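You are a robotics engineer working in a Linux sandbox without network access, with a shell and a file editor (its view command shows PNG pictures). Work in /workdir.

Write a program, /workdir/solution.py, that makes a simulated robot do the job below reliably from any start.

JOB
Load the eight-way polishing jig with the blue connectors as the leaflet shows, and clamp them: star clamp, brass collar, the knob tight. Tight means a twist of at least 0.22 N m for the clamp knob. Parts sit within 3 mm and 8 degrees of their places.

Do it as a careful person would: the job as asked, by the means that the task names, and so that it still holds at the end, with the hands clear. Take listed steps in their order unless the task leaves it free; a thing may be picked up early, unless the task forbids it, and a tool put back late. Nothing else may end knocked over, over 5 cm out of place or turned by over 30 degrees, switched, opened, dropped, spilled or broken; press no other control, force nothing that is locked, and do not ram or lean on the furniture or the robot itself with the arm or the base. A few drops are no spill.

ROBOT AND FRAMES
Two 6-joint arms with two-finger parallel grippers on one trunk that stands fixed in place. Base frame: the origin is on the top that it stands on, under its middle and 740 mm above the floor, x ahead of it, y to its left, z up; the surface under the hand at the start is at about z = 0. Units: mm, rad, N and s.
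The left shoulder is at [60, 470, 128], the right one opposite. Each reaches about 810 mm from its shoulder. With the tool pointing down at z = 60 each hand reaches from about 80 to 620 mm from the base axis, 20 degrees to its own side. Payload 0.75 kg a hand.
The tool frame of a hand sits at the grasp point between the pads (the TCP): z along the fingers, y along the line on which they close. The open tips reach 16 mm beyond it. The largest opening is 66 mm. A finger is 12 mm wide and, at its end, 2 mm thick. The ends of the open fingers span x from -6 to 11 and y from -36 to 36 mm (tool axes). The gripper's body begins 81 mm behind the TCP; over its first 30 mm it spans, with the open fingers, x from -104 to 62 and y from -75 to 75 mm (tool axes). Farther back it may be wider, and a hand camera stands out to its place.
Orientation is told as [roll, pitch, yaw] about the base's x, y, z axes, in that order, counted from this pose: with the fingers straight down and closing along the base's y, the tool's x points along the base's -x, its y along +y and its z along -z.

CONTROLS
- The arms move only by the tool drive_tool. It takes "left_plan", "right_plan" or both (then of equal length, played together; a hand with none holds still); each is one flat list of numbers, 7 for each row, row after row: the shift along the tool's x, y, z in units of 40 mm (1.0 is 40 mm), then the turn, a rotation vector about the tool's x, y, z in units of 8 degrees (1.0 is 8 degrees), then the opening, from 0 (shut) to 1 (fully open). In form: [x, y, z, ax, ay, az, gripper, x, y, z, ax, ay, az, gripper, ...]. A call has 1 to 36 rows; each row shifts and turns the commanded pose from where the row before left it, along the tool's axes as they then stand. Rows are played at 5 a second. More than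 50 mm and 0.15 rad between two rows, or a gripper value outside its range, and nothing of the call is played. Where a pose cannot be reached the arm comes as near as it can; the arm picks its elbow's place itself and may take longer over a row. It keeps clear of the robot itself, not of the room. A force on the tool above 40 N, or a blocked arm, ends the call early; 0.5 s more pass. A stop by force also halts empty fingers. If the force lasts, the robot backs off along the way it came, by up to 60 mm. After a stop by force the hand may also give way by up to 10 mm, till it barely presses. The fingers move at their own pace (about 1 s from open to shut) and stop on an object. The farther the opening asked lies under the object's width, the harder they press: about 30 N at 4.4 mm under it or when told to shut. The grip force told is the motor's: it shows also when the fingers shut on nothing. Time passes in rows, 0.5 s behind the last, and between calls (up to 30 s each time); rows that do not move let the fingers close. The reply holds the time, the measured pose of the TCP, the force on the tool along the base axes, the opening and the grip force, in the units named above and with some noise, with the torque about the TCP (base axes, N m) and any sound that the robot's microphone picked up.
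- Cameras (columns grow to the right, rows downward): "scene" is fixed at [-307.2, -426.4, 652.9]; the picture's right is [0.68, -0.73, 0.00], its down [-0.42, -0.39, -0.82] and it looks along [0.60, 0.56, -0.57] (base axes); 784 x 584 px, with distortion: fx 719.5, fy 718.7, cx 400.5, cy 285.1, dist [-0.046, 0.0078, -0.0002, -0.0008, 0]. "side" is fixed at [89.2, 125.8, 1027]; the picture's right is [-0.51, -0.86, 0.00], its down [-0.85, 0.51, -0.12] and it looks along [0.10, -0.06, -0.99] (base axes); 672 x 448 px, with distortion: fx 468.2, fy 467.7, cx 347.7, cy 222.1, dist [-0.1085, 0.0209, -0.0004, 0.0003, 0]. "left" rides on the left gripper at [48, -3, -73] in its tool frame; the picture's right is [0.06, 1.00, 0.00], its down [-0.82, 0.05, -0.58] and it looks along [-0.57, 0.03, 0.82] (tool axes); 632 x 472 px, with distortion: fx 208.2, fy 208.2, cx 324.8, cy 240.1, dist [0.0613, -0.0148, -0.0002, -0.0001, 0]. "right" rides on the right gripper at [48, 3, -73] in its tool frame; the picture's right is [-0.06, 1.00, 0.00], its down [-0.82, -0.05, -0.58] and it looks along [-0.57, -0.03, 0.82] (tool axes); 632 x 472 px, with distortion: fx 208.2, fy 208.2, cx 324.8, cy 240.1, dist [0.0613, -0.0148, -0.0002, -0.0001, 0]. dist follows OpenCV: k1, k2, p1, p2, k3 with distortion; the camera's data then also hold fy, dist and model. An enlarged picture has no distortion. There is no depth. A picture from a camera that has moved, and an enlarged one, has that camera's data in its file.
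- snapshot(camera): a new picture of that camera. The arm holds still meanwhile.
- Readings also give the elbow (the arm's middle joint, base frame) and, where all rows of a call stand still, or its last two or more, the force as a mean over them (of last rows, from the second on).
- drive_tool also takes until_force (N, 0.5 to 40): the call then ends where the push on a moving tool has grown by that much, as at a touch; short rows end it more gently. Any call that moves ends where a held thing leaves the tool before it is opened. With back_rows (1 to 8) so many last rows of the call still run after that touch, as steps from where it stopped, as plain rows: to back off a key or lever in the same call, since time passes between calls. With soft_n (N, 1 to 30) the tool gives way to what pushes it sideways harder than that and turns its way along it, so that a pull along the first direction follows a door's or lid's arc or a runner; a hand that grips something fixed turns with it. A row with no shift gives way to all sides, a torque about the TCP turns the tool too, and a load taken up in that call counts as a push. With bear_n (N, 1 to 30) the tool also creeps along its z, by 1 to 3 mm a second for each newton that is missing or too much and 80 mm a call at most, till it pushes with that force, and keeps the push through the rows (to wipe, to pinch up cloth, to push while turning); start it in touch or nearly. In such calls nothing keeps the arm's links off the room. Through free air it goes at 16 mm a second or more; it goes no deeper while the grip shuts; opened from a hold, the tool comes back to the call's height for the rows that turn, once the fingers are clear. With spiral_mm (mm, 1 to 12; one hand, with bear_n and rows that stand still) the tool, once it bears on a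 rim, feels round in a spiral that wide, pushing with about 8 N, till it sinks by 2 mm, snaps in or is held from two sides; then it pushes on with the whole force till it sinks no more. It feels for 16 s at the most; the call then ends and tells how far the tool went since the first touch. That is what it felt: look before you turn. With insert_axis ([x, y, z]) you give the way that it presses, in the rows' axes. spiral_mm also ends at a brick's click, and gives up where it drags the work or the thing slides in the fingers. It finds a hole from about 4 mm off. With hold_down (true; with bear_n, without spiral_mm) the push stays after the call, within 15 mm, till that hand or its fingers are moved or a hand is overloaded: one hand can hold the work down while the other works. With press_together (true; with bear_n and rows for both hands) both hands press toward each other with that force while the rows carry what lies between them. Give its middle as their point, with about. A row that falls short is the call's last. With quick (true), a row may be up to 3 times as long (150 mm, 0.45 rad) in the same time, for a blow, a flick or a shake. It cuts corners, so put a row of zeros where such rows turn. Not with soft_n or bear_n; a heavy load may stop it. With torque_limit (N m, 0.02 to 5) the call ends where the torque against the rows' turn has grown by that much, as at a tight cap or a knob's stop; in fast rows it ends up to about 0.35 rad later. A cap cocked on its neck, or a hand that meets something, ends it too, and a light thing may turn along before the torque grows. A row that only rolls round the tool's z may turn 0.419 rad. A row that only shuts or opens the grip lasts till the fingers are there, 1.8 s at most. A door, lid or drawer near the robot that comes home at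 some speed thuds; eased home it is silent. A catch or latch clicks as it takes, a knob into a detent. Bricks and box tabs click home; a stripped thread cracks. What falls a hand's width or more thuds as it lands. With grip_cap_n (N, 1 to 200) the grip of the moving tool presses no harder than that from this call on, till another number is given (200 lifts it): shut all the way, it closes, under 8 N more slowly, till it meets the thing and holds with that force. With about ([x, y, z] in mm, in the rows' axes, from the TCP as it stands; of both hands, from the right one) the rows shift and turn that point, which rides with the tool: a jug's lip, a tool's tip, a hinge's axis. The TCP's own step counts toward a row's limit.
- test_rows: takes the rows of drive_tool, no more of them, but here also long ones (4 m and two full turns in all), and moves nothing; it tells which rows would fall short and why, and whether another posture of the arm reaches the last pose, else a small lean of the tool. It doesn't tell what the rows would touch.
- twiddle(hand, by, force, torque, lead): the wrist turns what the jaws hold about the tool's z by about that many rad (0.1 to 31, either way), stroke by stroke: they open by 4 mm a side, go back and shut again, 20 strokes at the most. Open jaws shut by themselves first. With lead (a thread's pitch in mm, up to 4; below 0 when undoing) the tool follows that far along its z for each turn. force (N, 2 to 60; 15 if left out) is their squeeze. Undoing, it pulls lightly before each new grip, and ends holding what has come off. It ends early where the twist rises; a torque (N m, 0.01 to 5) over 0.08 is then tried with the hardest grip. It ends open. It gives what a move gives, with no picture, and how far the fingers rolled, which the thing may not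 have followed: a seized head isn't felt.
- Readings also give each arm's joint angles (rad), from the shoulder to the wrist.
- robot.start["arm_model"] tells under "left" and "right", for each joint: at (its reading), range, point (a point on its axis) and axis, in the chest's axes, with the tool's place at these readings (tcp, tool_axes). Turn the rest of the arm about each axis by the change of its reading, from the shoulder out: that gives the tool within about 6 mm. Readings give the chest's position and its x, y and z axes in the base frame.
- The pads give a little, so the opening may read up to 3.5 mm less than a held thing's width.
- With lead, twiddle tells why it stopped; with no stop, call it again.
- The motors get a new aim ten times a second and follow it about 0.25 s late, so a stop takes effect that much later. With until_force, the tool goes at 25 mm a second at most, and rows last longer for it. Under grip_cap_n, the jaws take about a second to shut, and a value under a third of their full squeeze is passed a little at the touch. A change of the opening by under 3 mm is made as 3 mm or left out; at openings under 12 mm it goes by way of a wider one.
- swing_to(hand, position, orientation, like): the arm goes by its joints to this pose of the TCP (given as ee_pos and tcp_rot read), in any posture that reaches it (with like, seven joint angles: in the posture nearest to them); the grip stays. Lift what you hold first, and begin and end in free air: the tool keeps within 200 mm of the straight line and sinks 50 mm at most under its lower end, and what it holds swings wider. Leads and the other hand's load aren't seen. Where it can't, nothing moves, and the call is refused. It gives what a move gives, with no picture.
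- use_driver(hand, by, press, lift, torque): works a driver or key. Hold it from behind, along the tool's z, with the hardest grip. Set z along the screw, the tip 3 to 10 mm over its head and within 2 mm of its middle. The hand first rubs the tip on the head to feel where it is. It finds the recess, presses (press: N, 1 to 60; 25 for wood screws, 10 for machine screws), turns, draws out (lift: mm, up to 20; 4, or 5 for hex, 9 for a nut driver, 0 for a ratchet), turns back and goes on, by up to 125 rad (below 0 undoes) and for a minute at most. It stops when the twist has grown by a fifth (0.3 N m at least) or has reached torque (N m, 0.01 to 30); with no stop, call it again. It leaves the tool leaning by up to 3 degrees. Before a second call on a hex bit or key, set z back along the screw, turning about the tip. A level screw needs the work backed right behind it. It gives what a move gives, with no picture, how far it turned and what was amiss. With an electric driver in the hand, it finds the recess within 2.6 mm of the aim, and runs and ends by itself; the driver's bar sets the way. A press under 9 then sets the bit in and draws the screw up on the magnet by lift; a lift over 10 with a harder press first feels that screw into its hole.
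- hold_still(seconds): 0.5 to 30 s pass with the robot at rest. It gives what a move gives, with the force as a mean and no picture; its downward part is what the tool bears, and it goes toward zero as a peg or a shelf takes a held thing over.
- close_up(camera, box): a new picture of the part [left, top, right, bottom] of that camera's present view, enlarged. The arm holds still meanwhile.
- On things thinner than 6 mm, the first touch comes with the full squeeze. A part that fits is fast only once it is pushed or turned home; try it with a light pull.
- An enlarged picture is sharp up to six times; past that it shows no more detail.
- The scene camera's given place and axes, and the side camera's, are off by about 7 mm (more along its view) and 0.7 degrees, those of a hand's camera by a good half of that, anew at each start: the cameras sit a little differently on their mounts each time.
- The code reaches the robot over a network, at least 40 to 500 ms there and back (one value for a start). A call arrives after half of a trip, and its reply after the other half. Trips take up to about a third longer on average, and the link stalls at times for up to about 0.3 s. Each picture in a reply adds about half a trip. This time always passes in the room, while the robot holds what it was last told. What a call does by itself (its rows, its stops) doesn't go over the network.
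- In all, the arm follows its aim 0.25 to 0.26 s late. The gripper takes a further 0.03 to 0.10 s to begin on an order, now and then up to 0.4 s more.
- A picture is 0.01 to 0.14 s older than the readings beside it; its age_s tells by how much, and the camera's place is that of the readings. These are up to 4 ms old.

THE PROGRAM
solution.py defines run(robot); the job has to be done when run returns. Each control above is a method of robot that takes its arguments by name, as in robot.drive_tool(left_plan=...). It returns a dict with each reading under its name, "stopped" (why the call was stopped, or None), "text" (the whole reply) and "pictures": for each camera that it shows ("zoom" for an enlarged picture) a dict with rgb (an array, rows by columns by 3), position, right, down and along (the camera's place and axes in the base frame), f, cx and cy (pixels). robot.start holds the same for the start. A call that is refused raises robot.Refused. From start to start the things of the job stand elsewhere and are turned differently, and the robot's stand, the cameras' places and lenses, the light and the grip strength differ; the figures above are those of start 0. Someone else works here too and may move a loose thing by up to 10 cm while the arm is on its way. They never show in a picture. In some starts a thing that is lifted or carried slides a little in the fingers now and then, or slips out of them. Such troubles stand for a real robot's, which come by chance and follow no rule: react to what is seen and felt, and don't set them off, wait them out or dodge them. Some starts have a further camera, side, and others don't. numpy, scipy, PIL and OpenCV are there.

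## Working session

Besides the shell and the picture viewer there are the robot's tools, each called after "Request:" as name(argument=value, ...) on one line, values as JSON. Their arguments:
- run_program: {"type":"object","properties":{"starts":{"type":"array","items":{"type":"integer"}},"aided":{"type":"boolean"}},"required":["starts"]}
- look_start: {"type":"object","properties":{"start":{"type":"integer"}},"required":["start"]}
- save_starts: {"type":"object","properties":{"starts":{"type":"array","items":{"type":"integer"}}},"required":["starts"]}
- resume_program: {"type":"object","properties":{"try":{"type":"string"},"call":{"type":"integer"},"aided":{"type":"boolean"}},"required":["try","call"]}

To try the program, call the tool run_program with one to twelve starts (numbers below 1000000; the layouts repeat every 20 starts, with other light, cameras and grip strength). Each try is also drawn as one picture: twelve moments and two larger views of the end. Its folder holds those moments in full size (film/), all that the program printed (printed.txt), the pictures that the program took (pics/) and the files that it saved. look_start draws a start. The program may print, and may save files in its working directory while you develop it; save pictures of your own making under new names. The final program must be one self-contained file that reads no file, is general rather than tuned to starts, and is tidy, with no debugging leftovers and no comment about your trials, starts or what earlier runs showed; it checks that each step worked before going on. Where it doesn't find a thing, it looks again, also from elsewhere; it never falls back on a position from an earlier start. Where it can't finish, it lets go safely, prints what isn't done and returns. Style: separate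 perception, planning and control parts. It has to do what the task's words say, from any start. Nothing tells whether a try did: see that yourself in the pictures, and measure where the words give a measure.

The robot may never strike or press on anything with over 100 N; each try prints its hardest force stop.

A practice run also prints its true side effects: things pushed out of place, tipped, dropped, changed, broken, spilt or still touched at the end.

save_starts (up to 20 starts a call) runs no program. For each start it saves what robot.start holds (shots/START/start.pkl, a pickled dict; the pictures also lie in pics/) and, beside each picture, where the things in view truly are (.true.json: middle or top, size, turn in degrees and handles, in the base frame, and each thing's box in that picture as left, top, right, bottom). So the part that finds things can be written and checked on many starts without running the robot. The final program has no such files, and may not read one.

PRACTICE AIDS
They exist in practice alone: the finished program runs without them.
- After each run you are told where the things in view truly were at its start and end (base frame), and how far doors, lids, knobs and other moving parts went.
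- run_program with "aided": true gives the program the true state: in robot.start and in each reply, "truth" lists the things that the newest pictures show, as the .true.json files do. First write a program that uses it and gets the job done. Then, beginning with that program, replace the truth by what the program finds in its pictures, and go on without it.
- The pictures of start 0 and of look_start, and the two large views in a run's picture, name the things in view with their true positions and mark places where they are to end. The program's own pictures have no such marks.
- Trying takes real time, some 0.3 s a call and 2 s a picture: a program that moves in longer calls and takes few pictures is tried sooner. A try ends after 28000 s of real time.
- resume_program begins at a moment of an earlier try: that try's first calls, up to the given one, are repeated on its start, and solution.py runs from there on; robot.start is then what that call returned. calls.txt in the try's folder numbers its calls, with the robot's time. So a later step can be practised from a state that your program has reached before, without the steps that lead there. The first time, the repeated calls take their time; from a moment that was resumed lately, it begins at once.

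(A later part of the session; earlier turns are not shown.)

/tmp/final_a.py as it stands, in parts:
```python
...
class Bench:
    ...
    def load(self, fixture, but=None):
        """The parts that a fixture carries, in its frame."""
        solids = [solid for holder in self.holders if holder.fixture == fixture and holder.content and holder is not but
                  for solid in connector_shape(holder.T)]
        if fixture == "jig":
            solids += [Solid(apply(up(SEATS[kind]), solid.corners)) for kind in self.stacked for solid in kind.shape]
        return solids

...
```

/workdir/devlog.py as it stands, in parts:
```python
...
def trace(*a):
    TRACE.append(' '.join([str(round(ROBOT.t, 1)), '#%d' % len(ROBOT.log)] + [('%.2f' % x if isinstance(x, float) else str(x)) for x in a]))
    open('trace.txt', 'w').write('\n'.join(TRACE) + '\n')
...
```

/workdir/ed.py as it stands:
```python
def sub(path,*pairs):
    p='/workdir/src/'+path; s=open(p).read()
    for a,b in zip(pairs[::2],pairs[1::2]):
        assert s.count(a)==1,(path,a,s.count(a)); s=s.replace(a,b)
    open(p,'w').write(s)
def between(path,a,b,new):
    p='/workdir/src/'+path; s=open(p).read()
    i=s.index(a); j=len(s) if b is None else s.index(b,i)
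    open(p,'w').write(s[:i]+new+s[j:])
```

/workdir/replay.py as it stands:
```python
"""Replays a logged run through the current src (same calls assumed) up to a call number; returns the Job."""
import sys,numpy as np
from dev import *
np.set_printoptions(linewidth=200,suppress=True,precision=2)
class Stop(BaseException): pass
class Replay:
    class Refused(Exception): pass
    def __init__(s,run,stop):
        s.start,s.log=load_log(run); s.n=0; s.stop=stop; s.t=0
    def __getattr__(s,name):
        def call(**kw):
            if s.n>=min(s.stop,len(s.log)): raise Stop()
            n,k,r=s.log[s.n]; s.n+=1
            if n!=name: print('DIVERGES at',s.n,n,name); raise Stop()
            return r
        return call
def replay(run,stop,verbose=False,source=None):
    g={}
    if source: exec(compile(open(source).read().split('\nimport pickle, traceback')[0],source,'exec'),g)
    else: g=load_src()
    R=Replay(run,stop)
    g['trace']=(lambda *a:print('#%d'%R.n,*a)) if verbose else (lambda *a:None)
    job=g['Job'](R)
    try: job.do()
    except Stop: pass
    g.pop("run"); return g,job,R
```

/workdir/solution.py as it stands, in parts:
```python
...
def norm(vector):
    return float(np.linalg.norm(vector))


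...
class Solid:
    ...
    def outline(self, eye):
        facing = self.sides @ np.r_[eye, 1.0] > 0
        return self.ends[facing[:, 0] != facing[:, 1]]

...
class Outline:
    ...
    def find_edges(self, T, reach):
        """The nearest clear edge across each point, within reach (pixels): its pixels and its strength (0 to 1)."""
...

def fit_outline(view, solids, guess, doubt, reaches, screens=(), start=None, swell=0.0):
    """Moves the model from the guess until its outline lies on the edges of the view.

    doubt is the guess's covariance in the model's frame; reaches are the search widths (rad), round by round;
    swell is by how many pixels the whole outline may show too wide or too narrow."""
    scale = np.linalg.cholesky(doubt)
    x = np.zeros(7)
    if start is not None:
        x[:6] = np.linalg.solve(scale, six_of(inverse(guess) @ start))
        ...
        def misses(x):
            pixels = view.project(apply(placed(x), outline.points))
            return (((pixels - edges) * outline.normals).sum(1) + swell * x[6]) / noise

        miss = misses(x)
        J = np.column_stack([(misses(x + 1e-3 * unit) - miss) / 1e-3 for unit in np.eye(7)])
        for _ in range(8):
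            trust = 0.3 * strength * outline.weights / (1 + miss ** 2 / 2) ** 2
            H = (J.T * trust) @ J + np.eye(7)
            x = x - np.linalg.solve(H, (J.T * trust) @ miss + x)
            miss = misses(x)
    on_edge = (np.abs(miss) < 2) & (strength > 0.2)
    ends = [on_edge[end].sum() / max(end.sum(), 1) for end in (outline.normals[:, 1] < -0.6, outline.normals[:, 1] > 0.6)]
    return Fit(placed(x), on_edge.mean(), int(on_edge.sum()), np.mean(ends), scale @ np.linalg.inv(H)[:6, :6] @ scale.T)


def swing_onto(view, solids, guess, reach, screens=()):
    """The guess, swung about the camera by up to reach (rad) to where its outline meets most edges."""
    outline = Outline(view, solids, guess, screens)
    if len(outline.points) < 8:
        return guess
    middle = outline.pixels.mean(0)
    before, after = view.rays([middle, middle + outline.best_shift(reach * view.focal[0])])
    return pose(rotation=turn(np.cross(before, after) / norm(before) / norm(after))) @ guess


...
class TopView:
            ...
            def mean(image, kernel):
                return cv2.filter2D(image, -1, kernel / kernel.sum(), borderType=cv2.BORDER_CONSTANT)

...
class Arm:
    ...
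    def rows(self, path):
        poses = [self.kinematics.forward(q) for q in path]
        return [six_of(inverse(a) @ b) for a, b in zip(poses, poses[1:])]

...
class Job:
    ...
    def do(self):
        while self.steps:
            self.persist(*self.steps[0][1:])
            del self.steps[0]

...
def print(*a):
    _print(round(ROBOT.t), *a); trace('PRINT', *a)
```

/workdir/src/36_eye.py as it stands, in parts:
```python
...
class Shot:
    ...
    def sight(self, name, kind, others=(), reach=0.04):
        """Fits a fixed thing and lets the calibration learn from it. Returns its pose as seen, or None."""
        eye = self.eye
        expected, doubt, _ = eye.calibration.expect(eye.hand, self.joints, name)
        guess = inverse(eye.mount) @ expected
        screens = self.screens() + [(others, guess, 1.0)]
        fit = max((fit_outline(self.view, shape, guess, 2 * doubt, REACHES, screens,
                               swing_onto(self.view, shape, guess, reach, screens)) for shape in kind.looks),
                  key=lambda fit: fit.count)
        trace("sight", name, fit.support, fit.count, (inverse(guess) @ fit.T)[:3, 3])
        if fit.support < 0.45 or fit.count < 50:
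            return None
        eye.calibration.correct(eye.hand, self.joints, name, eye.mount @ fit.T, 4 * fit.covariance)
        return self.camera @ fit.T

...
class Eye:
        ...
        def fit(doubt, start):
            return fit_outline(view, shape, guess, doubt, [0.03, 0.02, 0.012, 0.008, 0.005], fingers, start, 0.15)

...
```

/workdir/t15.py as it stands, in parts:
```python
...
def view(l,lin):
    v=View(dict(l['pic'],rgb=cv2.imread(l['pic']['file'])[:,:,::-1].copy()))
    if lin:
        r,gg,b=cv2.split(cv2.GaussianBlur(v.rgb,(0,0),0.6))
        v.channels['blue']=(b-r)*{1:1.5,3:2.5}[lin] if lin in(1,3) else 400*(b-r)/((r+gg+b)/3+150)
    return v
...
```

```bash
cd /workdir && cat > ov.py <<'E'
import sys,numpy as np,cv2
from replay import *
run=sys.argv[1]; calls=[int(a) for a in sys.argv[2:]]
g={}
exec(compile(open(f'runs/{run}/solution.py').read().split('\nimport pickle, traceback')[0],'s','exec'),g)
R=Replay(run,max(calls)+1)
g['trace']=lambda *a:None
orig=g['fit_outline']; ims=[]
def fo(view,solids,guess,doubt,reaches,screens=(),start=None,swell=0.0):
    f=orig(view,solids,guess,doubt,reaches,screens,start,swell)
    if R.n in calls and solids is g['JIG'].shape:
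        o=g['Outline'](view,solids,f.T,screens); e,s=o.find_edges(f.T,2.0)
        miss=((o.pixels-e)*o.normals).sum(1)/max(.4,.3+view.focal[0]/3000)
        Z=3; im=cv2.resize(np.clip(view.rgb*1.5,0,255).astype(np.uint8),None,fx=Z,fy=Z,interpolation=cv2.INTER_CUBIC)
        for p,m,st in zip(o.pixels,miss,s):
            c=(0,255,0) if abs(m)<2 and st>.2 else ((255,0,0) if st>.2 else (255,255,0))
            cv2.circle(im,(int((p[0]+.5)*Z),int((p[1]+.5)*Z)),2,c,-1)
        ims.append(im[30*Z:270*Z,120*Z:530*Z]); print(R.n,f.support,f.count,(np.abs(miss)<2).mean(),(s>.2).mean(),((np.abs(miss)<4)&(s>.2)).mean())
    return f
g['fit_outline']=fo
job=g['Job'](R)
try: job.do()
except Stop: pass
cv2.imwrite('/tmp/m.png',np.vstack(ims)[...,::-1])
E
time python3 ov.py 032_start131 263 287
```

```text
263 0.568445475638051 245 0.5754060324825986 0.7911832946635731 0.765661252900232
Setback: the jig is not seen
287 0.40217391304347827 148 0.46630727762803237 0.6873315363881402 0.6711590296495957
Setback: the jig is not seen
real	0m31.331s
user	0m33.218s
sys	0m0.432s
```

View /tmp/m.png

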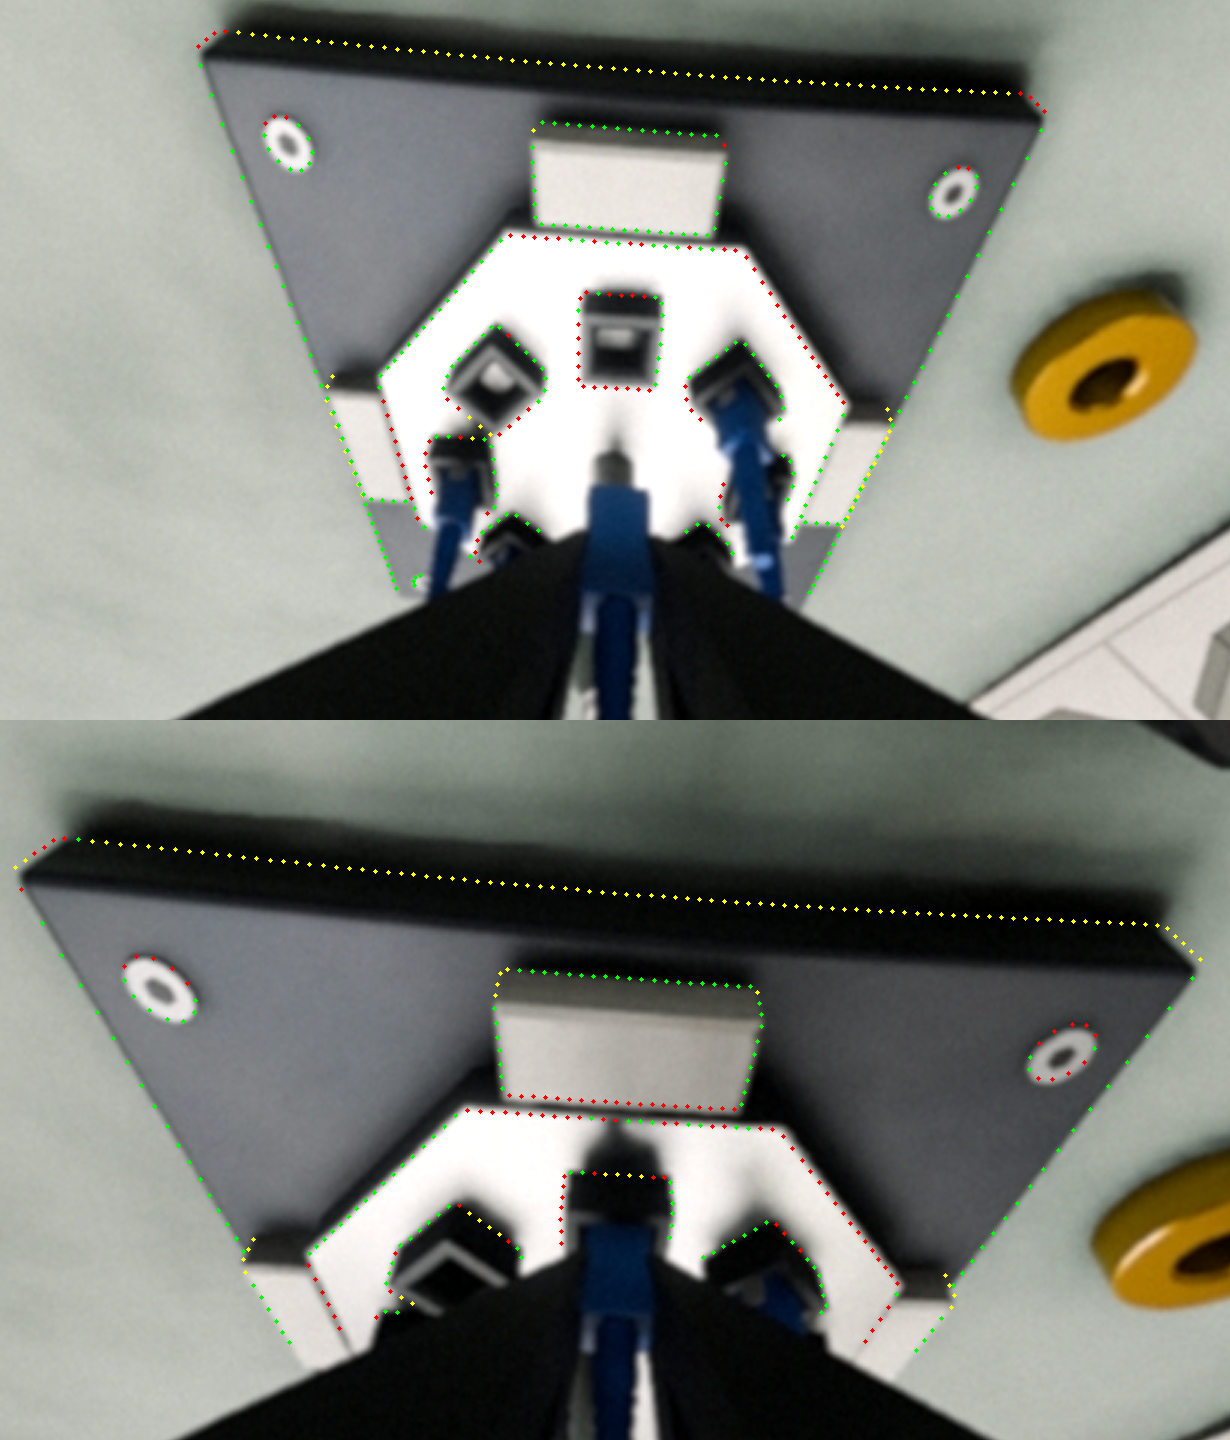

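```bash
cd /workdir && cat > tails.py <<'E'
import glob,re,numpy as np,collections
D=collections.defaultdict(list)
for f in sorted(glob.glob('runs/0[23]*/trace.txt')):
    run=f.split('/')[1]
    if run<'024': continue
    for l in open(f):
        m=re.match(r'\S+ #(\d+) (sight jig|sight rack \d|loose \w+ \w+ \w+|sits \w+ \w+|held \w+ \w+|stands|star turn) ([\d.]+) (\d+)',l)
        if m:
            k=re.sub(r' \d','',m[2]); D[k].append((float(m[3]),int(m[4]),run,int(m[1])))
for k,v in sorted(D.items()):
    s=np.array([x[0] for x in v]); c=np.array([x[1] for x in v])
    print(k,len(v),'support pct0,1,5,50',np.percentile(s,[0,1,5,50]).round(2),'count',np.percentile(c,[0,1,5,50]))
    per={}
    for x in v:
        if x[2] not in per or x<per[x[2]]: per[x[2]]=x
    print('    ',[(a,b,r[-8:],n) for a,b,r,n in sorted(per.values())[:7]])
E
python3 tails.py
```

```text
held blue connector 617 support pct0,1,5,50 [0.43 0.48 0.56 0.77] count [46. 52. 60. 84.]
     [(0.43, 50, '_start85', 315), (0.43, 52, 'start106', 191), (0.46, 46, '_start80', 271), (0.48, 60, '_start95', 153), (0.48, 63, '_start84', 99), (0.5, 58, '_start86', 185), (0.5, 66, '_start99', 141)]
held brass collar 97 support pct0,1,5,50 [0.51 0.57 0.61 0.76] count [ 70.    77.68  84.6  103.  ]
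     [(0.51, 70, '_start80', 344), (0.58, 83, '_start99', 337), (0.6, 101, '_start72', 350), (0.61, 90, '_start77', 388), (0.62, 85, '_start82', 344), (0.62, 90, '_start68', 381), (0.63, 89, '_start96', 423)]
held clamp knob 91 support pct0,1,5,50 [0.41 0.42 0.45 0.6 ] count [ 74.   77.6  81.5 113. ]
     [(0.41, 74, '_start98', 421), (0.42, 78, '_start86', 421), (0.42, 81, '_start87', 450), (0.43, 83, '_start77', 415), (0.45, 83, '_start68', 407), (0.46, 79, '_start96', 476), (0.46, 88, '_start84', 441)]
held star clamp 82 support pct0,1,5,50 [0.68 0.69 0.75 0.9 ] count [246.   250.05 258.15 315.  ]
     [(0.68, 269, '_start80', 321), (0.69, 246, 'start100', 346), (0.75, 268, '_start63', 311), (0.79, 255, '_start74', 346), (0.8, 275, '_start90', 332), (0.82, 251, '_start86', 309), (0.82, 285, '_start99', 311)]
loose brass collar False 144 support pct0,1,5,50 [0.   0.04 0.58 0.82] count [ 0.    2.58 26.3  56.  ]
     [(0.0, 0, '_start77', 356), (0.0, 0, '_start98', 345), (0.1, 6, '_start86', 322), (0.52, 24, '_start71', 336), (0.62, 53, '_start95', 391), (0.63, 53, '_start84', 379), (0.67, 29, '_start63', 356)]
loose brass collar True 41 support pct0,1,5,50 [0.86 0.86 0.87 0.92] count [115. 115. 116. 159.]
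     [(0.86, 115, '_start69', 306), (0.86, 115, '_start72', 330), (0.87, 116, '_start63', 347), (0.87, 116, '_start85', 379), (0.87, 117, '_start68', 357), (0.87, 117, '_start71', 351), (0.87, 117, '_start77', 366)]
loose clamp knob False 115 support pct0,1,5,50 [0.   0.52 0.67 0.88] count [ 0.   39.28 44.   58.  ]
     [(0.0, 0, '_start85', 441), (0.51, 39, '_start77', 405), (0.59, 42, '_start71', 396), (0.67, 44, '_start96', 436), (0.67, 50, '_start68', 398), (0.69, 55, '_start74', 445), (0.71, 47, '_start63', 416)]
loose clamp knob True 41 support pct0,1,5,50 [0.29 0.29 0.3  0.82] count [ 44.  44.  45. 125.]
     [(0.29, 44, 'start110', 489), (0.72, 111, '_start96', 433), (0.74, 114, '_start93', 373), (0.76, 117, '_start69', 358), (0.76, 117, '_start84', 423), (0.78, 117, '_start74', 432), (0.78, 119, '_start98', 404)]
loose star clamp False 70 support pct0,1,5,50 [0.   0.52 0.81 0.89] count [  0.    86.94 148.8  172.  ]
     [(0.0, 0, '_start80', 293), (0.75, 126, 'start101', 328), (0.83, 171, '_start72', 305), (0.84, 153, 'start110', 322), (0.84, 159, '_start86', 340), (0.84, 160, '_start86', 296), (0.86, 154, 'start100', 318)]
loose star clamp True 29 support pct0,1,5,50 [0.93 0.93 0.94 0.99] count [329.   329.28 330.8  345.  ]
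     [(0.93, 329, '_start86', 293), (0.94, 330, 'start100', 313), (0.94, 332, '_start86', 337), (0.95, 332, '_start95', 334), (0.95, 333, '_start80', 290), (0.95, 336, 'start106', 313), (0.96, 337, '_start69', 282)]
sight jig 2617 support pct0,1,5,50 [0.   0.46 0.64 0.84] count [  0.    37.16 130.   255.  ]
     [(0.0, 0, '_start63', 20), (0.0, 0, '_start72', 20), (0.0, 0, '_start84', 21), (0.0, 0, '_start99', 21), (0.27, 13, '_start74', 21), (0.39, 123, 'start101', 275), (0.4, 148, 'start131', 287)]
sight rack 1078 support pct0,1,5,50 [0.46 0.57 0.65 0.84] count [ 50.    62.77  83.   130.  ]
     [(0.46, 67, 'start101', 55), (0.55, 82, '_start86', 28), (0.57, 85, '_start86', 28), (0.57, 86, 'start110', 39), (0.57, 88, '_start74', 29), (0.59, 92, '_start63', 38), (0.6, 91, '_start84', 29)]
sits brass collar 24 support pct0,1,5,50 [0.72 0.73 0.76 0.84] count [121.   123.07 130.75 165.5 ]
     [(0.72, 121, '_start74', 410), (0.76, 130, '_start68', 388), (0.78, 158, '_start82', 351), (0.78, 163, '_start96', 430), (0.79, 135, '_start63', 382), (0.8, 136, '_start71', 386), (0.81, 163, '_start86', 401)]
sits clamp knob 23 support pct0,1,5,50 [0.74 0.75 0.77 0.8 ] count [146.  147.1 151.1 158. ]
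     [(0.74, 146, 'start100', 527), (0.77, 151, '_start71', 497), (0.77, 152, '_start96', 541), (0.77, 154, '_start41', 481), (0.78, 154, '_start69', 441), (0.78, 155, '_start68', 480), (0.79, 156, '_start84', 510)]
sits star clamp 24 support pct0,1,5,50 [0.7  0.71 0.75 0.84] count [282.   285.68 298.9  339.5 ]
     [(0.7, 282, '_start68', 332), (0.75, 298, 'start100', 355), (0.76, 304, '_start74', 360), (0.78, 309, '_start80', 328), (0.78, 313, '_start86', 316), (0.79, 316, '_start84', 369), (0.79, 317, '_start99', 324)]
stands 206 support pct0,1,5,50 [0.61 0.64 0.67 0.77] count [28.   28.05 32.25 44.  ]
     [(0.61, 30, 'start131', 104), (0.63, 36, '_start77', 236), (0.64, 28, 'start101', 173), (0.65, 28, '_start74', 284), (0.65, 30, '_start86', 233), (0.65, 33, '_start85', 201), (0.66, 33, 'start106', 245)]
star turn 5 support pct0,1,5,50 [0.61 0.61 0.61 0.62] count [164.   164.16 164.8  168.  ]
     [(0.61, 164, '_start86', 554)]
```

```bash
cd /workdir && cat > bloom.py <<'E'
import sys,numpy as np,cv2,inspect
from replay import *
run=sys.argv[1]; stop=int(sys.argv[2])
src=open(f'runs/{run}/solution.py').read().split('\nimport pickle, traceback')[0]
g={}
exec(compile(src,'s','exec'),g)
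a=src.index('def fit_outline'); b=src.index('def swing_onto')
new=src[a:b].replace('def fit_outline','def fit2').replace('swell * x[6]','swell * x[6] * np.where(outline.tones == "dark", -1, 1)').replace('    on_edge =','    LAST[0]=swell*x[6]\n    on_edge =')
g['LAST']=[0]
exec(new,g)
R=Replay(run,stop)
g['trace']=lambda *a:None
orig=g['fit_outline']; rows=[]
def fo(view,solids,guess,doubt,reaches,screens=(),start=None,swell=0.0):
    f=orig(view,solids,guess,doubt,reaches,screens,start,swell)
    k='jig' if solids is g['JIG'].shape else 'rack' if solids is g['RACK'].looks[0] else 'rackS' if solids is g['RACK'].looks[1] else None
    if k and R.n>23:
        f2=g['fit2'](view,solids,guess,doubt,reaches,screens,start,0.4)
        tool=g['inverse'](f.T)@np.array([0,-20,95,1.]); d=(g['inverse'](f2.T)@np.array([0,-20,95,1.])-tool)[:3]
        rows.append((k,R.n,f.support,f2.support,g['LAST'][0],np.linalg.norm(d[:2]),d[2],*(g['inverse'](guess)@f.T)[:3,3],*(g['inverse'](guess)@f2.T)[:3,3]))
    return f
g['fit_outline']=fo
job=g['Job'](R)
try: job.do()
except Stop: pass
except Exception as e: print(e)
for k in ('jig','rack','rackS'):
    A=np.array([r[1:] for r in rows if r[0]==k])
    print(run,k,len(A),'sup old',np.percentile(A[:,1],[0,10,50]),'new',np.percentile(A[:,2],[0,10,50]),'bloom',np.percentile(A[:,3],[5,50,95]),'dxy',np.percentile(A[:,4],[50,95]),'dz',np.percentile(A[:,5],[5,50,95]),'innov old',A[:,6:9].std(0),'new',A[:,9:].std(0))
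E
(python3 bloom.py 032_start131 300; python3 bloom.py 032_start86 290) > /tmp/b1.txt 2>&1 & (python3 bloom.py 030_start101 300; python3 bloom.py 029_start106 290) > /tmp/b2.txt 2>&1; wait; cat /tmp/b1.txt /tmp/b2.txt
```

```text
Setback: the jig is not seen
Setback: the jig is not seen
032_start131 jig 66 sup old [0.4  0.45 0.75] new [0.41 0.51 0.74] bloom [-0.03  0.1   0.38] dxy [0.03 0.33] dz [-0.25 -0.03  0.02] innov old [0.51 0.47 0.71] new [0.49 0.47 0.7 ]
032_start131 rack 35 sup old [0.57 0.64 0.77] new [0.67 0.72 0.86] bloom [-1.35 -0.35  0.63] dxy [0.45 1.14] dz [-1.11 -0.26  0.96] innov old [1.11 0.38 0.81] new [0.92 0.46 0.71]
032_start131 rackS 35 sup old [0.55 0.62 0.66] new [0.78 0.81 0.91] bloom [0.28 1.1  1.37] dxy [0.83 1.11] dz [-0.38  0.58  1.43] innov old [0.66 0.39 0.5 ] new [0.76 0.41 0.55]
032_start86 jig 59 sup old [0.65 0.75 0.85] new [0.63 0.77 0.86] bloom [-0.02  0.09  0.25] dxy [0.04 0.15] dz [-0.1  -0.    0.13] innov old [0.58 0.46 0.56] new [0.58 0.45 0.55]
032_start86 rack 39 sup old [0.53 0.64 0.87] new [0.61 0.66 0.88] bloom [-0.94  0.01  0.49] dxy [0.3  0.73] dz [-0.66  0.01  0.54] innov old [0.85 0.58 0.68] new [0.83 0.67 0.74]
032_start86 rackS 39 sup old [0.56 0.62 0.69] new [0.76 0.88 0.93] bloom [0.39 1.   1.15] dxy [0.79 1.04] dz [0.11 0.7  1.15] innov old [0.9  0.59 0.72] new [0.68 0.55 0.71]
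030_start101 jig 51 sup old [0.39 0.5  0.79] new [0.49 0.52 0.81] bloom [0.02 0.2  0.43] dxy [0.1  0.37] dz [-0.31 -0.06  0.1 ] innov old [0.71 0.44 0.39] new [0.71 0.43 0.39]
030_start101 rack 47 sup old [0.18 0.52 0.72] new [0.18 0.55 0.84] bloom [-0.82 -0.02  0.54] dxy [0.4  2.99] dz [-0.68  0.05  1.28] innov old [2.19 0.76 0.9 ] new [2.13 0.76 0.67]
030_start101 rackS 47 sup old [0.18 0.5  0.58] new [0.18 0.56 0.81] bloom [0.07 0.72 1.41] dxy [0.71 4.37] dz [-1.03  0.13  1.3 ] innov old [1.35 0.92 0.67] new [1.31 0.78 0.84]
029_start106 jig 50 sup old [0.63 0.67 0.82] new [0.64 0.67 0.84] bloom [-0.11  0.03  0.24] dxy [0.03 0.16] dz [-0.14 -0.01  0.05] innov old [0.54 0.37 0.69] new [0.53 0.37 0.71]
029_start106 rack 45 sup old [0.54 0.67 0.86] new [0.76 0.82 0.88] bloom [-1.15  0.    0.46] dxy [0.41 1.47] dz [-0.82  0.1   0.93] innov old [1.08 0.46 0.49] new [0.97 0.64 0.66]
029_start106 rackS 45 sup old [0.56 0.62 0.7 ] new [0.86 0.87 0.92] bloom [0.65 0.93 1.14] dxy [0.82 1.15] dz [0.17 0.7  1.6 ] innov old [0.63 0.45 0.57] new [0.6  0.32 0.58]
```

```bash
cd /workdir && grep "sight rack" runs/030_start101/trace.txt | head -40; sed -e "s/solids is g\['JIG'\].shape/any(solids is s for s in g['RACK'].looks)/" ov.py > ov2.py; python3 ov2.py 030_start101 55
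```

```text
39.5 #21 sight rack 1 1.00 64 [-0.05 -0.05  0.45]
108.6 #47 sight rack 2 0.85 50 [0.09 0.06 3.32]
148.4 #55 sight rack 2 0.46 67 [-1.24 -0.63  0.19]
171.3 #65 sight rack 1 0.55 83 [-2.11 -0.77  0.3 ]
192.8 #69 sight rack 2 0.81 124 [ 1.26 -1.5   1.51]
196.6 #72 sight rack 2 0.72 111 [ 0.77  1.35 -0.48]
199.6 #74 sight rack 2 0.75 115 [ 1.07  0.85 -0.9 ]
202.5 #76 sight rack 2 0.70 107 [-2.56 -0.05 -0.24]
205.4 #78 sight rack 2 0.75 113 [-0.99 -0.97 -0.  ]
208.3 #80 sight rack 2 0.67 104 [-0.85  0.18  0.04]
259.9 #107 sight rack 1 0.96 138 [0.35 0.38 0.47]
263.8 #110 sight rack 1 0.87 122 [ 0.08 -0.77 -0.3 ]
266.8 #112 sight rack 1 0.89 101 [ 0.96 -0.18 -0.65]
307.1 #136 sight rack 1 0.89 145 [-0.62 -0.42  0.24]
310.0 #138 sight rack 1 0.90 156 [-0.18  0.04  0.42]
313.0 #140 sight rack 1 0.89 147 [-0.56 -0.39  0.1 ]
316.6 #143 sight rack 1 0.86 150 [0.14 0.3  0.23]
319.5 #145 sight rack 1 0.84 139 [ 0.29  0.04 -0.17]
322.3 #147 sight rack 1 0.86 147 [-1.43 -0.86 -0.5 ]
371.8 #175 sight rack 1 0.89 149 [-0.15 -0.86  0.17]
374.7 #177 sight rack 1 0.89 143 [-0.06 -0.56  0.36]
378.4 #180 sight rack 1 0.89 117 [ 0.24 -0.77 -0.98]
381.3 #182 sight rack 1 0.83 87 [-1.61 -0.58  0.03]
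422.9 #204 sight rack 1 0.89 158 [-0.08 -0.03  0.17]
426.8 #207 sight rack 1 0.86 145 [ 0.35 -0.2   0.03]
429.5 #209 sight rack 1 0.82 131 [-1.    0.36  0.04]
469.3 #228 sight rack 2 0.55 90 [-0.42  0.15 -0.21]
472.3 #230 sight rack 2 0.54 91 [-0.08  0.13 -0.23]
475.9 #233 sight rack 2 0.56 101 [-0.38  0.12  0.  ]
478.6 #235 sight rack 2 0.64 116 [-0.25  0.2  -0.29]
521.9 #257 sight rack 2 0.57 92 [ 2.15  0.56 -0.26]
525.5 #260 sight rack 2 0.77 129 [ 0.44 -0.61  0.37]
528.5 #262 sight rack 2 0.72 117 [-0.03 -1.45  1.16]
531.2 #264 sight rack 2 0.84 118 [0.2  0.32 1.16]
573.7 #288 sight rack 2 0.60 102 [ 3.37  0.8  -0.91]
576.6 #290 sight rack 2 0.52 92 [ 2.1   0.04 -0.05]
580.2 #293 sight rack 2 0.57 95 [2.74 0.37 1.13]
583.1 #295 sight rack 2 0.54 99 [-1.    0.43 -0.27]
586.0 #297 sight rack 2 0.54 97 [-1.18  0.92 -0.71]
588.9 #299 sight rack 2 0.55 97 [-1.31  0.9  -0.51]
55 0.4557823129251701 67 0.5170068027210885 0.7346938775510204 0.4897959183673469
55 0.4589041095890411 67 0.547945205479452 0.4931506849315068 0.4863013698630137
```

View /tmp/m.png

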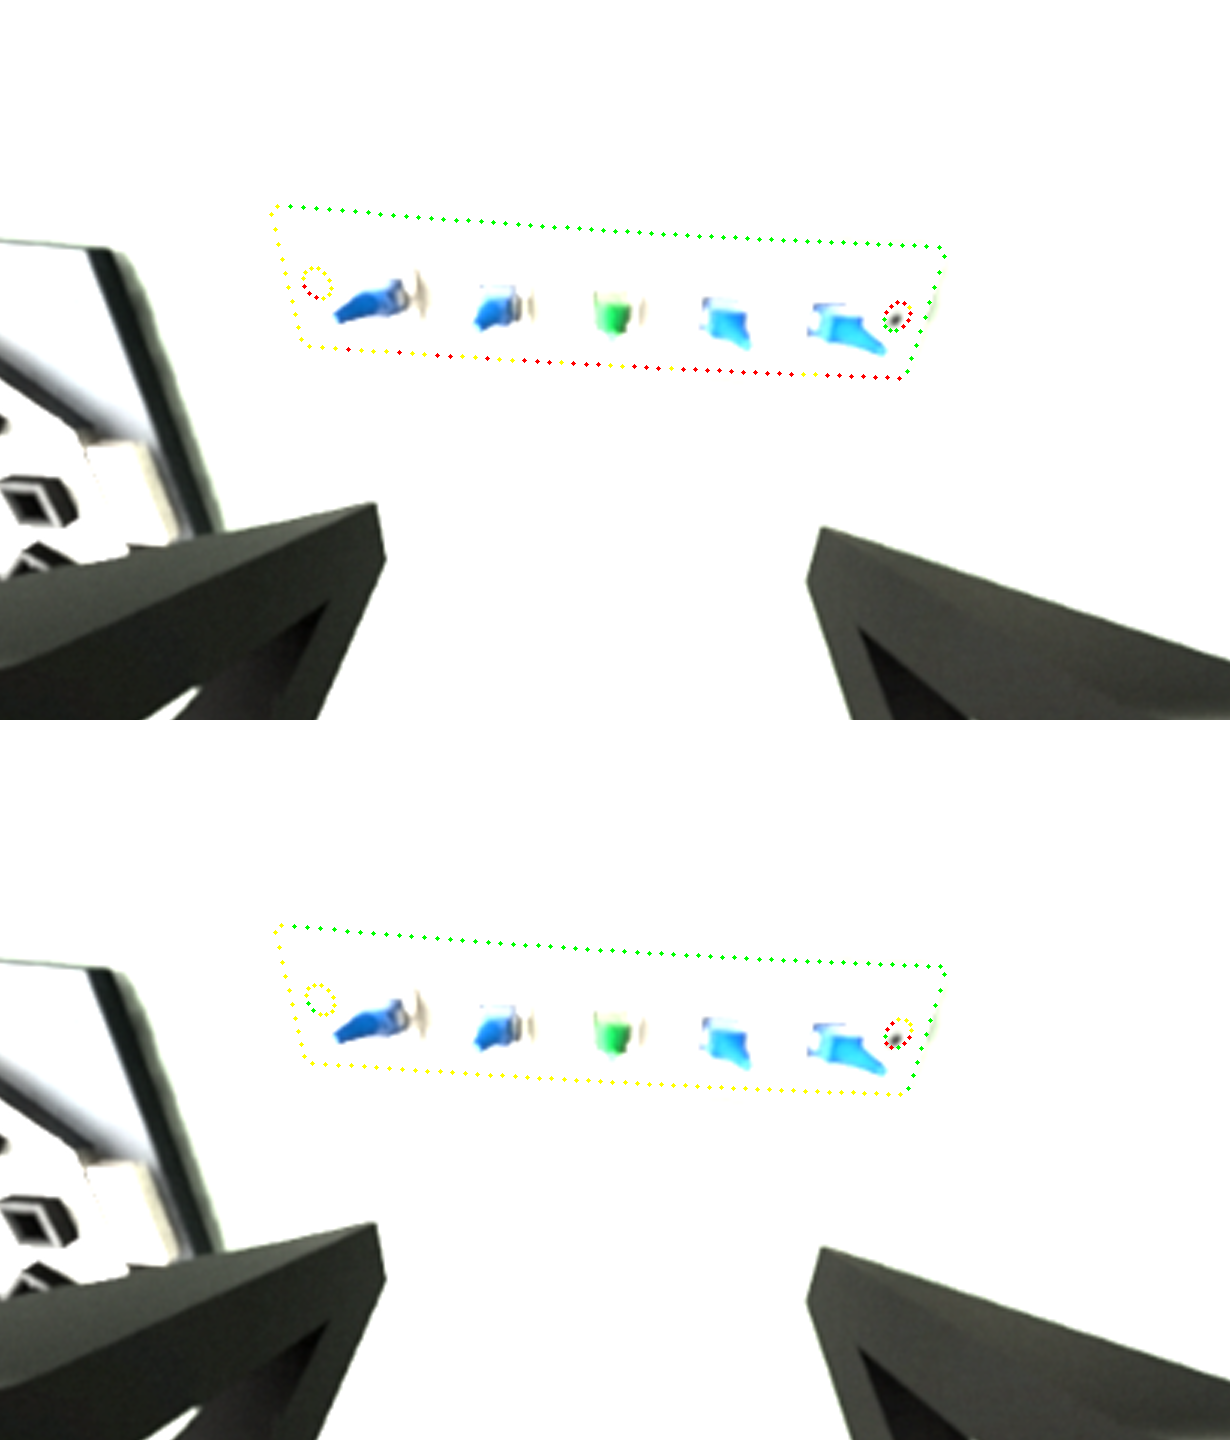

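```bash
cd /workdir && for f in runs/0[23]*/trace.txt; do awk -v f=$f '$3=="sight"{ if($4=="jig"){s=$5;c=$6}else{s=$6;c=$7}; if((s<0.45||c<50)&&c>=20) print substr(f,6,14),$0}' $f; done | grep -v "032_start131" | head -70
```

```text
022_start1/tra 36.0 #21 sight jig 0.95 41 [ 1.54  1.83 -1.63]
022_start10/tr 32.0 #20 sight jig 1.00 29 [0.25 0.76 0.17]
022_start10/tr 32.0 #20 sight jig 0.92 49 [ 18.58 -14.92  11.45]
022_start11/tr 35.9 #20 sight jig 1.00 25 [-1.46  1.14 -1.01]
022_start11/tr 35.9 #20 sight jig 0.97 37 [20.56 -4.37  2.92]
022_start12/tr 38.1 #20 sight jig 0.89 25 [-0.86 -1.04  0.79]
022_start3/tra 32.4 #20 sight jig 0.96 24 [ 0.65 -0.48  0.22]
022_start6/tra 41.4 #21 sight jig 0.91 43 [-1.66  5.01  4.  ]
022_start8/tra 38.7 #21 sight jig 0.92 33 [0.97 0.91 1.26]
022_start8/tra 38.7 #21 sight jig 0.97 30 [-12.87  -5.95  -2.49]
022_start9/tra 34.4 #20 sight jig 0.88 22 [-27.06  -2.85  -8.2 ]
024_start41/tr 33.2 #22 sight jig 1.00 45 [-3.53  2.54  0.46]
024_start41/tr 33.2 #22 sight jig 0.92 47 [ 1.13  1.64 -1.12]
024_start74/tr 35.1 #21 sight jig 0.91 32 [-1.03  0.14 -0.37]
027_start68/tr 33.5 #21 sight jig 1.00 23 [-0.25  0.79  0.36]
027_start69/tr 42.0 #20 sight jig 1.00 25 [-27.56  -3.92  -8.36]
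027_start71/tr 32.5 #20 sight jig 1.00 29 [-0.16 -0.22 -1.08]
027_start71/tr 32.5 #20 sight jig 0.93 25 [18.32 -4.24  5.49]
027_start77/tr 33.5 #21 sight jig 0.44 28 [19.42 27.91 -8.82]
028_start80/tr 31.7 #21 sight jig 1.00 34 [-0.74 -0.28 -0.79]
028_start80/tr 31.7 #21 sight jig 0.93 37 [23.52 16.57 -3.77]
028_start82/tr 40.6 #21 sight jig 1.00 27 [0.43 1.04 0.46]
028_start82/tr 40.6 #21 sight jig 0.95 35 [ 0.29 -0.4   0.94]
028_start84/tr 39.7 #21 sight jig 0.94 48 [ 1.88  0.86 -0.48]
028_start85/tr 42.5 #20 sight jig 0.88 29 [0.4  0.28 0.91]
028_start86/tr 34.5 #20 sight jig 0.97 34 [0.56 5.04 7.22]
028_start90/tr 34.8 #20 sight jig 0.92 33 [-0.17  1.69  0.78]
028_start90/tr 34.8 #20 sight jig 0.94 34 [ 19.64 -15.74  13.56]
028_start98/tr 34.2 #21 sight jig 0.92 34 [0.67 0.19 0.26]
028_start98/tr 34.2 #21 sight jig 0.84 43 [ 0.67  6.12 -6.6 ]
029_start100/t 35.9 #20 sight jig 0.94 33 [22.4  18.23 -3.98]
029_start106/t 38.0 #21 sight jig 0.90 37 [0.64 5.29 3.41]
030_start101/t 39.5 #21 sight jig 1.00 38 [-1.    1.38  0.5 ]
030_start101/t 39.5 #21 sight jig 0.82 46 [ 1.55  0.95 -0.12]
030_start101/t 544.0 #270 sight jig 0.39 139 [-0.34 -0.17  0.5 ]
030_start101/t 551.2 #275 sight jig 0.39 123 [-0.33 -0.24 -0.29]
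030_start110/t 40.3 #21 sight jig 1.00 21 [0.46 2.67 1.26]
030_start110/t 40.3 #21 sight jig 0.95 38 [ 18.53 -18.26  13.2 ]
032_start86/tr 34.3 #20 sight jig 0.97 34 [0.94 6.11 7.62]
```

```bash
cd /workdir && cat knobend.py; grep -n "star turn\|twist" runs/032_start86/trace.txt | tail -22
```

```text
from dev import *
import sys,re
for d in sorted(glob.glob(f'runs/{sys.argv[1]}_*'),key=lambda d:int(d.split('start')[1])):
    s,log=pickle.load(open(d+'/log.pkl','rb'))
    L=open(d+'/trace.txt').read().split('\n')
    e=[l for l in L if 'stroke ended' in l]
    if not e: continue
    n=int(e[0].split()[1][1:]); fr=[l.split()[3] for l in L if re.search(r'#\d+ stroke -?\d',l)]
    def star(k):
        T=log[k-1][2].get('truth') or []
        return [round((x['yaw']+22.5)%45-22.5) for x in T if 'star' in x['name']][:1]+[max([x['tilt'] for x in T if 'unpol' in x['name']],default=None)]
    h='left' if 'left_plan' in log[n-1][1] else 'right'
    print(d[-8:],'row',re.search(r'row (\d+)',e[0])[1],'fr',fr[-3:],'before',star(n-1),'stop',star(n),'steps',[(star(k),round(abs(log[k-1][2][h+'_wrist_torque'][2]),2)) for k in range(n,min(n+24,len(log))) if log[k-1][0]=='drive_tool' and log[k-1][1].get(h+'_plan',[1])[-1]==0])
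398:763.4 #512 twist 0.05 1.98
399:766.7 #515 twist 0.11 1.95
400:770.0 #518 twist 0.17 1.93
401:773.4 #521 twist 0.21 1.91
402:776.7 #524 twist 0.25 1.88
403:780.0 #527 twist 0.23 1.85
404:783.3 #530 twist 0.24 1.82
405:786.6 #533 twist 0.27 1.79
406:790.0 #536 twist 0.28 1.77
407:793.3 #539 twist 0.33 1.74
409:794.1 #542 star turn 0.63 171 -1.60 [-0.21 -0.09 -0.01] [-0.08  0.09  0.01] 99.41
411:795.7 #545 star turn 0.62 168 -1.56 [-0.17 -0.07 -0.06] [-0.07  0.15 -0.08] 99.69
413:797.3 #548 star turn 0.65 175 -1.32 [-0.21 -0.02 -0.03] [-0.17  0.03 -0.15] 100.38
415:798.9 #551 star turn 0.62 168 -0.85 [-0.28 -0.04 -0.28] [-0.02  0.11 -0.12] 101.30
417:800.5 #554 star turn 0.61 164 -0.70 [-0.22 -0.01 -0.32] [-0.31  0.   -0.19] 101.99
420:807.0 #560 PRINT The knob took a twist of 0.33 N m.
```

```bash
cd /workdir && python3 - <<'E'
from ed import *
sub('36_eye.py','if fit.support < 0.45 or fit.count < 50:','if fit.support < 0.3 or fit.count < 50:')
E
python3 - <<'E'
import pickle,numpy as np
s,log=pickle.load(open('runs/032_start86/log.pkl','rb'))
seen=False
for k in range(505,len(log)):
    n,kw,r=log[k-1]
    T=r.get('truth') or []
    if not seen and T: print([x for x in T if 'knob' in x['name']]); seen=True
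    row={x['name'][:12]:(x['yaw'],np.round(x.get('middle',x.get('top')),1).tolist()) for x in T if any(w in x['name'] for w in ('knob','star','collar','jig'))}
    if n!='hold_still': print(k,n,round(np.degrees(r['right_joint angles'][5]),1) if 'right_joint angles' in r else '',round(np.degrees(r['left_joint angles'][5]),1) if 'left_joint angles' in r else '',row)
E
```

```text
[{'name': 'clamp knob', 'centre': [305.0, 150.0, 102.0], 'size': [37.0, 37.0, 20.0], 'yaw': 52.0, 'tilt': 0, 'foot_top_z': [92.0, 112.0]}]Traceback (most recent call last):
  File "<stdin>", line 8, in <module>
    return _wrapfunc(a, 'round', decimals=decimals, out=out)
    return _wrapit(obj, method, *args, **kwds)
    result = getattr(arr, method)(*args, **kwds)
TypeError: unsupported operand type(s) for *: 'NoneType' and 'float'
```

```bash
cd /workdir && cat > easechk.py <<'E'
import pickle,numpy as np,sys
s,log=pickle.load(open(f'runs/{sys.argv[1]}/log.pkl','rb'))
for k in range(int(sys.argv[2]),len(log)+1):
    n,kw,r=log[k-1]
    T=r.get('truth') or []
    row={x['name'][:10]:x['yaw'] for x in T if any(w in x['name'] for w in ('knob','star','collar','jig','nest'))}
    if n!='hold_still': print(k,n,[round(float(np.degrees(r[h+'_joint angles'][5])),1) for h in('right','left') if h+'_joint angles' in r],row)
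E
python3 easechk.py 032_start86 505
```

```text
505 drive_tool [89.3, 71.3] {'star clamp': -91.0, 'brass coll': 85.0, 'clamp knob': 52.0, 'eight-way ': -90.0}
506 snapshot [] {'star clamp': -91.0, 'brass coll': 85.0, 'clamp knob': 52.0, 'eight-way ': -90.0}
507 drive_tool [89.3, 71.3] {'star clamp': -91.0, 'brass coll': 85.0, 'clamp knob': 52.0, 'eight-way ': -90.0}
508 drive_tool [89.3, 71.3] {'star clamp': -91.0, 'brass coll': 85.0, 'clamp knob': 44.0, 'eight-way ': -90.0}
509 drive_tool [89.3, 71.2] {'star clamp': -91.0, 'brass coll': 85.0, 'clamp knob': 16.0, 'eight-way ': -90.0}
510 drive_tool [89.3, 71.2] {'star clamp': -90.0, 'brass coll': 85.0, 'clamp knob': 16.0, 'eight-way ': -90.0}
513 drive_tool [89.3, 71.2] {'star clamp': -90.0, 'brass coll': 85.0, 'clamp knob': 14.0, 'eight-way ': -90.0}
516 drive_tool [89.3, 71.2] {'star clamp': -91.0, 'brass coll': 85.0, 'clamp knob': 13.0, 'eight-way ': -91.0}
519 drive_tool [89.3, 71.2] {'star clamp': -91.0, 'brass coll': 85.0, 'clamp knob': 12.0, 'eight-way ': -91.0}
522 drive_tool [89.3, 71.2] {'star clamp': -91.0, 'brass coll': 85.0, 'clamp knob': 11.0, 'eight-way ': -91.0}
525 drive_tool [89.3, 71.2] {'star clamp': -91.0, 'brass coll': 84.0, 'clamp knob': 9.0, 'eight-way ': -91.0}
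528 drive_tool [89.3, 71.1] {'star clamp': -92.0, 'brass coll': 84.0, 'clamp knob': 7.0, 'eight-way ': -91.0}
531 drive_tool [89.3, 71.1] {'star clamp': -92.0, 'brass coll': 84.0, 'clamp knob': 6.0, 'eight-way ': -92.0}
534 drive_tool [89.3, 71.1] {'star clamp': -92.0, 'brass coll': 84.0, 'clamp knob': 4.0, 'eight-way ': -92.0}
537 drive_tool [89.3, 71.0] {'star clamp': -92.0, 'brass coll': 84.0, 'clamp knob': 3.0, 'eight-way ': -92.0}
540 swing_to [89.3, 71.0] {'star clamp': -92.0, 'brass coll': 84.0, 'clamp knob': 2.0, 'eight-way ': -92.0}
541 snapshot [] {'star clamp': -92.0, 'brass coll': 84.0, 'clamp knob': 2.0, 'eight-way ': -92.0}
542 close_up [] {'star clamp': -92.0, 'brass coll': 84.0, 'clamp knob': 2.0, 'eight-way ': -92.0}
543 drive_tool [89.3, 71.0] {'star clamp': -92.0, 'brass coll': 84.0, 'clamp knob': 2.0, 'eight-way ': -92.0}
544 snapshot [] {'star clamp': -92.0, 'brass coll': 84.0, 'clamp knob': 2.0, 'eight-way ': -92.0}
545 close_up [] {'star clamp': -92.0, 'brass coll': 84.0, 'clamp knob': 2.0, 'eight-way ': -92.0}
546 drive_tool [89.3, 71.0] {'star clamp': -91.0, 'brass coll': 84.0, 'clamp knob': 3.0, 'eight-way ': -92.0}
547 snapshot [] {'star clamp': -91.0, 'brass coll': 84.0, 'clamp knob': 3.0, 'eight-way ': -92.0}
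548 close_up [] {'star clamp': -91.0, 'brass coll': 84.0, 'clamp knob': 3.0, 'eight-way ': -92.0}
549 drive_tool [89.3, 71.0] {'star clamp': -91.0, 'brass coll': 84.0, 'clamp knob': 4.0, 'eight-way ': -91.0}
550 snapshot [] {'star clamp': -91.0, 'brass coll': 84.0, 'clamp knob': 4.0, 'eight-way ': -91.0}
551 close_up [] {'star clamp': -91.0, 'brass coll': 84.0, 'clamp knob': 4.0, 'eight-way ': -91.0}
552 drive_tool [89.3, 71.0] {'star clamp': -91.0, 'brass coll': 85.0, 'clamp knob': 4.0, 'eight-way ': -91.0}
553 snapshot [] {'star clamp': -91.0, 'brass coll': 85.0, 'clamp knob': 5.0, 'eight-way ': -91.0}
554 close_up [] {'star clamp': -91.0, 'brass coll': 85.0, 'clamp knob': 5.0, 'eight-way ': -91.0}
555 drive_tool [89.3, 71.0] {'star clamp': -91.0, 'brass coll': 85.0, 'clamp knob': 6.0, 'eight-way ': -91.0}
556 swing_to [89.3, 71.0] {'star clamp': -91.0, 'brass coll': 85.0, 'clamp knob': 6.0, 'eight-way ': -91.0}
557 drive_tool [89.3, 71.0] {'star clamp': -91.0, 'brass coll': 85.0, 'clamp knob': 6.0, 'eight-way ': -91.0}
558 drive_tool [89.3, 79.0] {'star clamp': -91.0, 'brass coll': 85.0, 'clamp knob': 6.0, 'eight-way ': -91.0}
559 snapshot [] {'star clamp': -91.0, 'brass coll': 85.0, 'clamp knob': 6.0, 'eight-way ': -91.0}
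560 close_up [] {'star clamp': -91.0, 'brass coll': 85.0, 'clamp knob': 6.0, 'eight-way ': -91.0}
561 swing_to [89.3, 79.0] {'star clamp': -91.0, 'brass coll': 85.0, 'clamp knob': 6.0, 'eight-way ': -91.0}
562 drive_tool [89.3, 79.0] {'star clamp': -91.0, 'brass coll': 85.0, 'clamp knob': 6.0, 'eight-way ': -91.0}
563 drive_tool [89.3, 90.5] {'star clamp': -91.0, 'brass coll': 85.0, 'clamp knob': 6.0}
```

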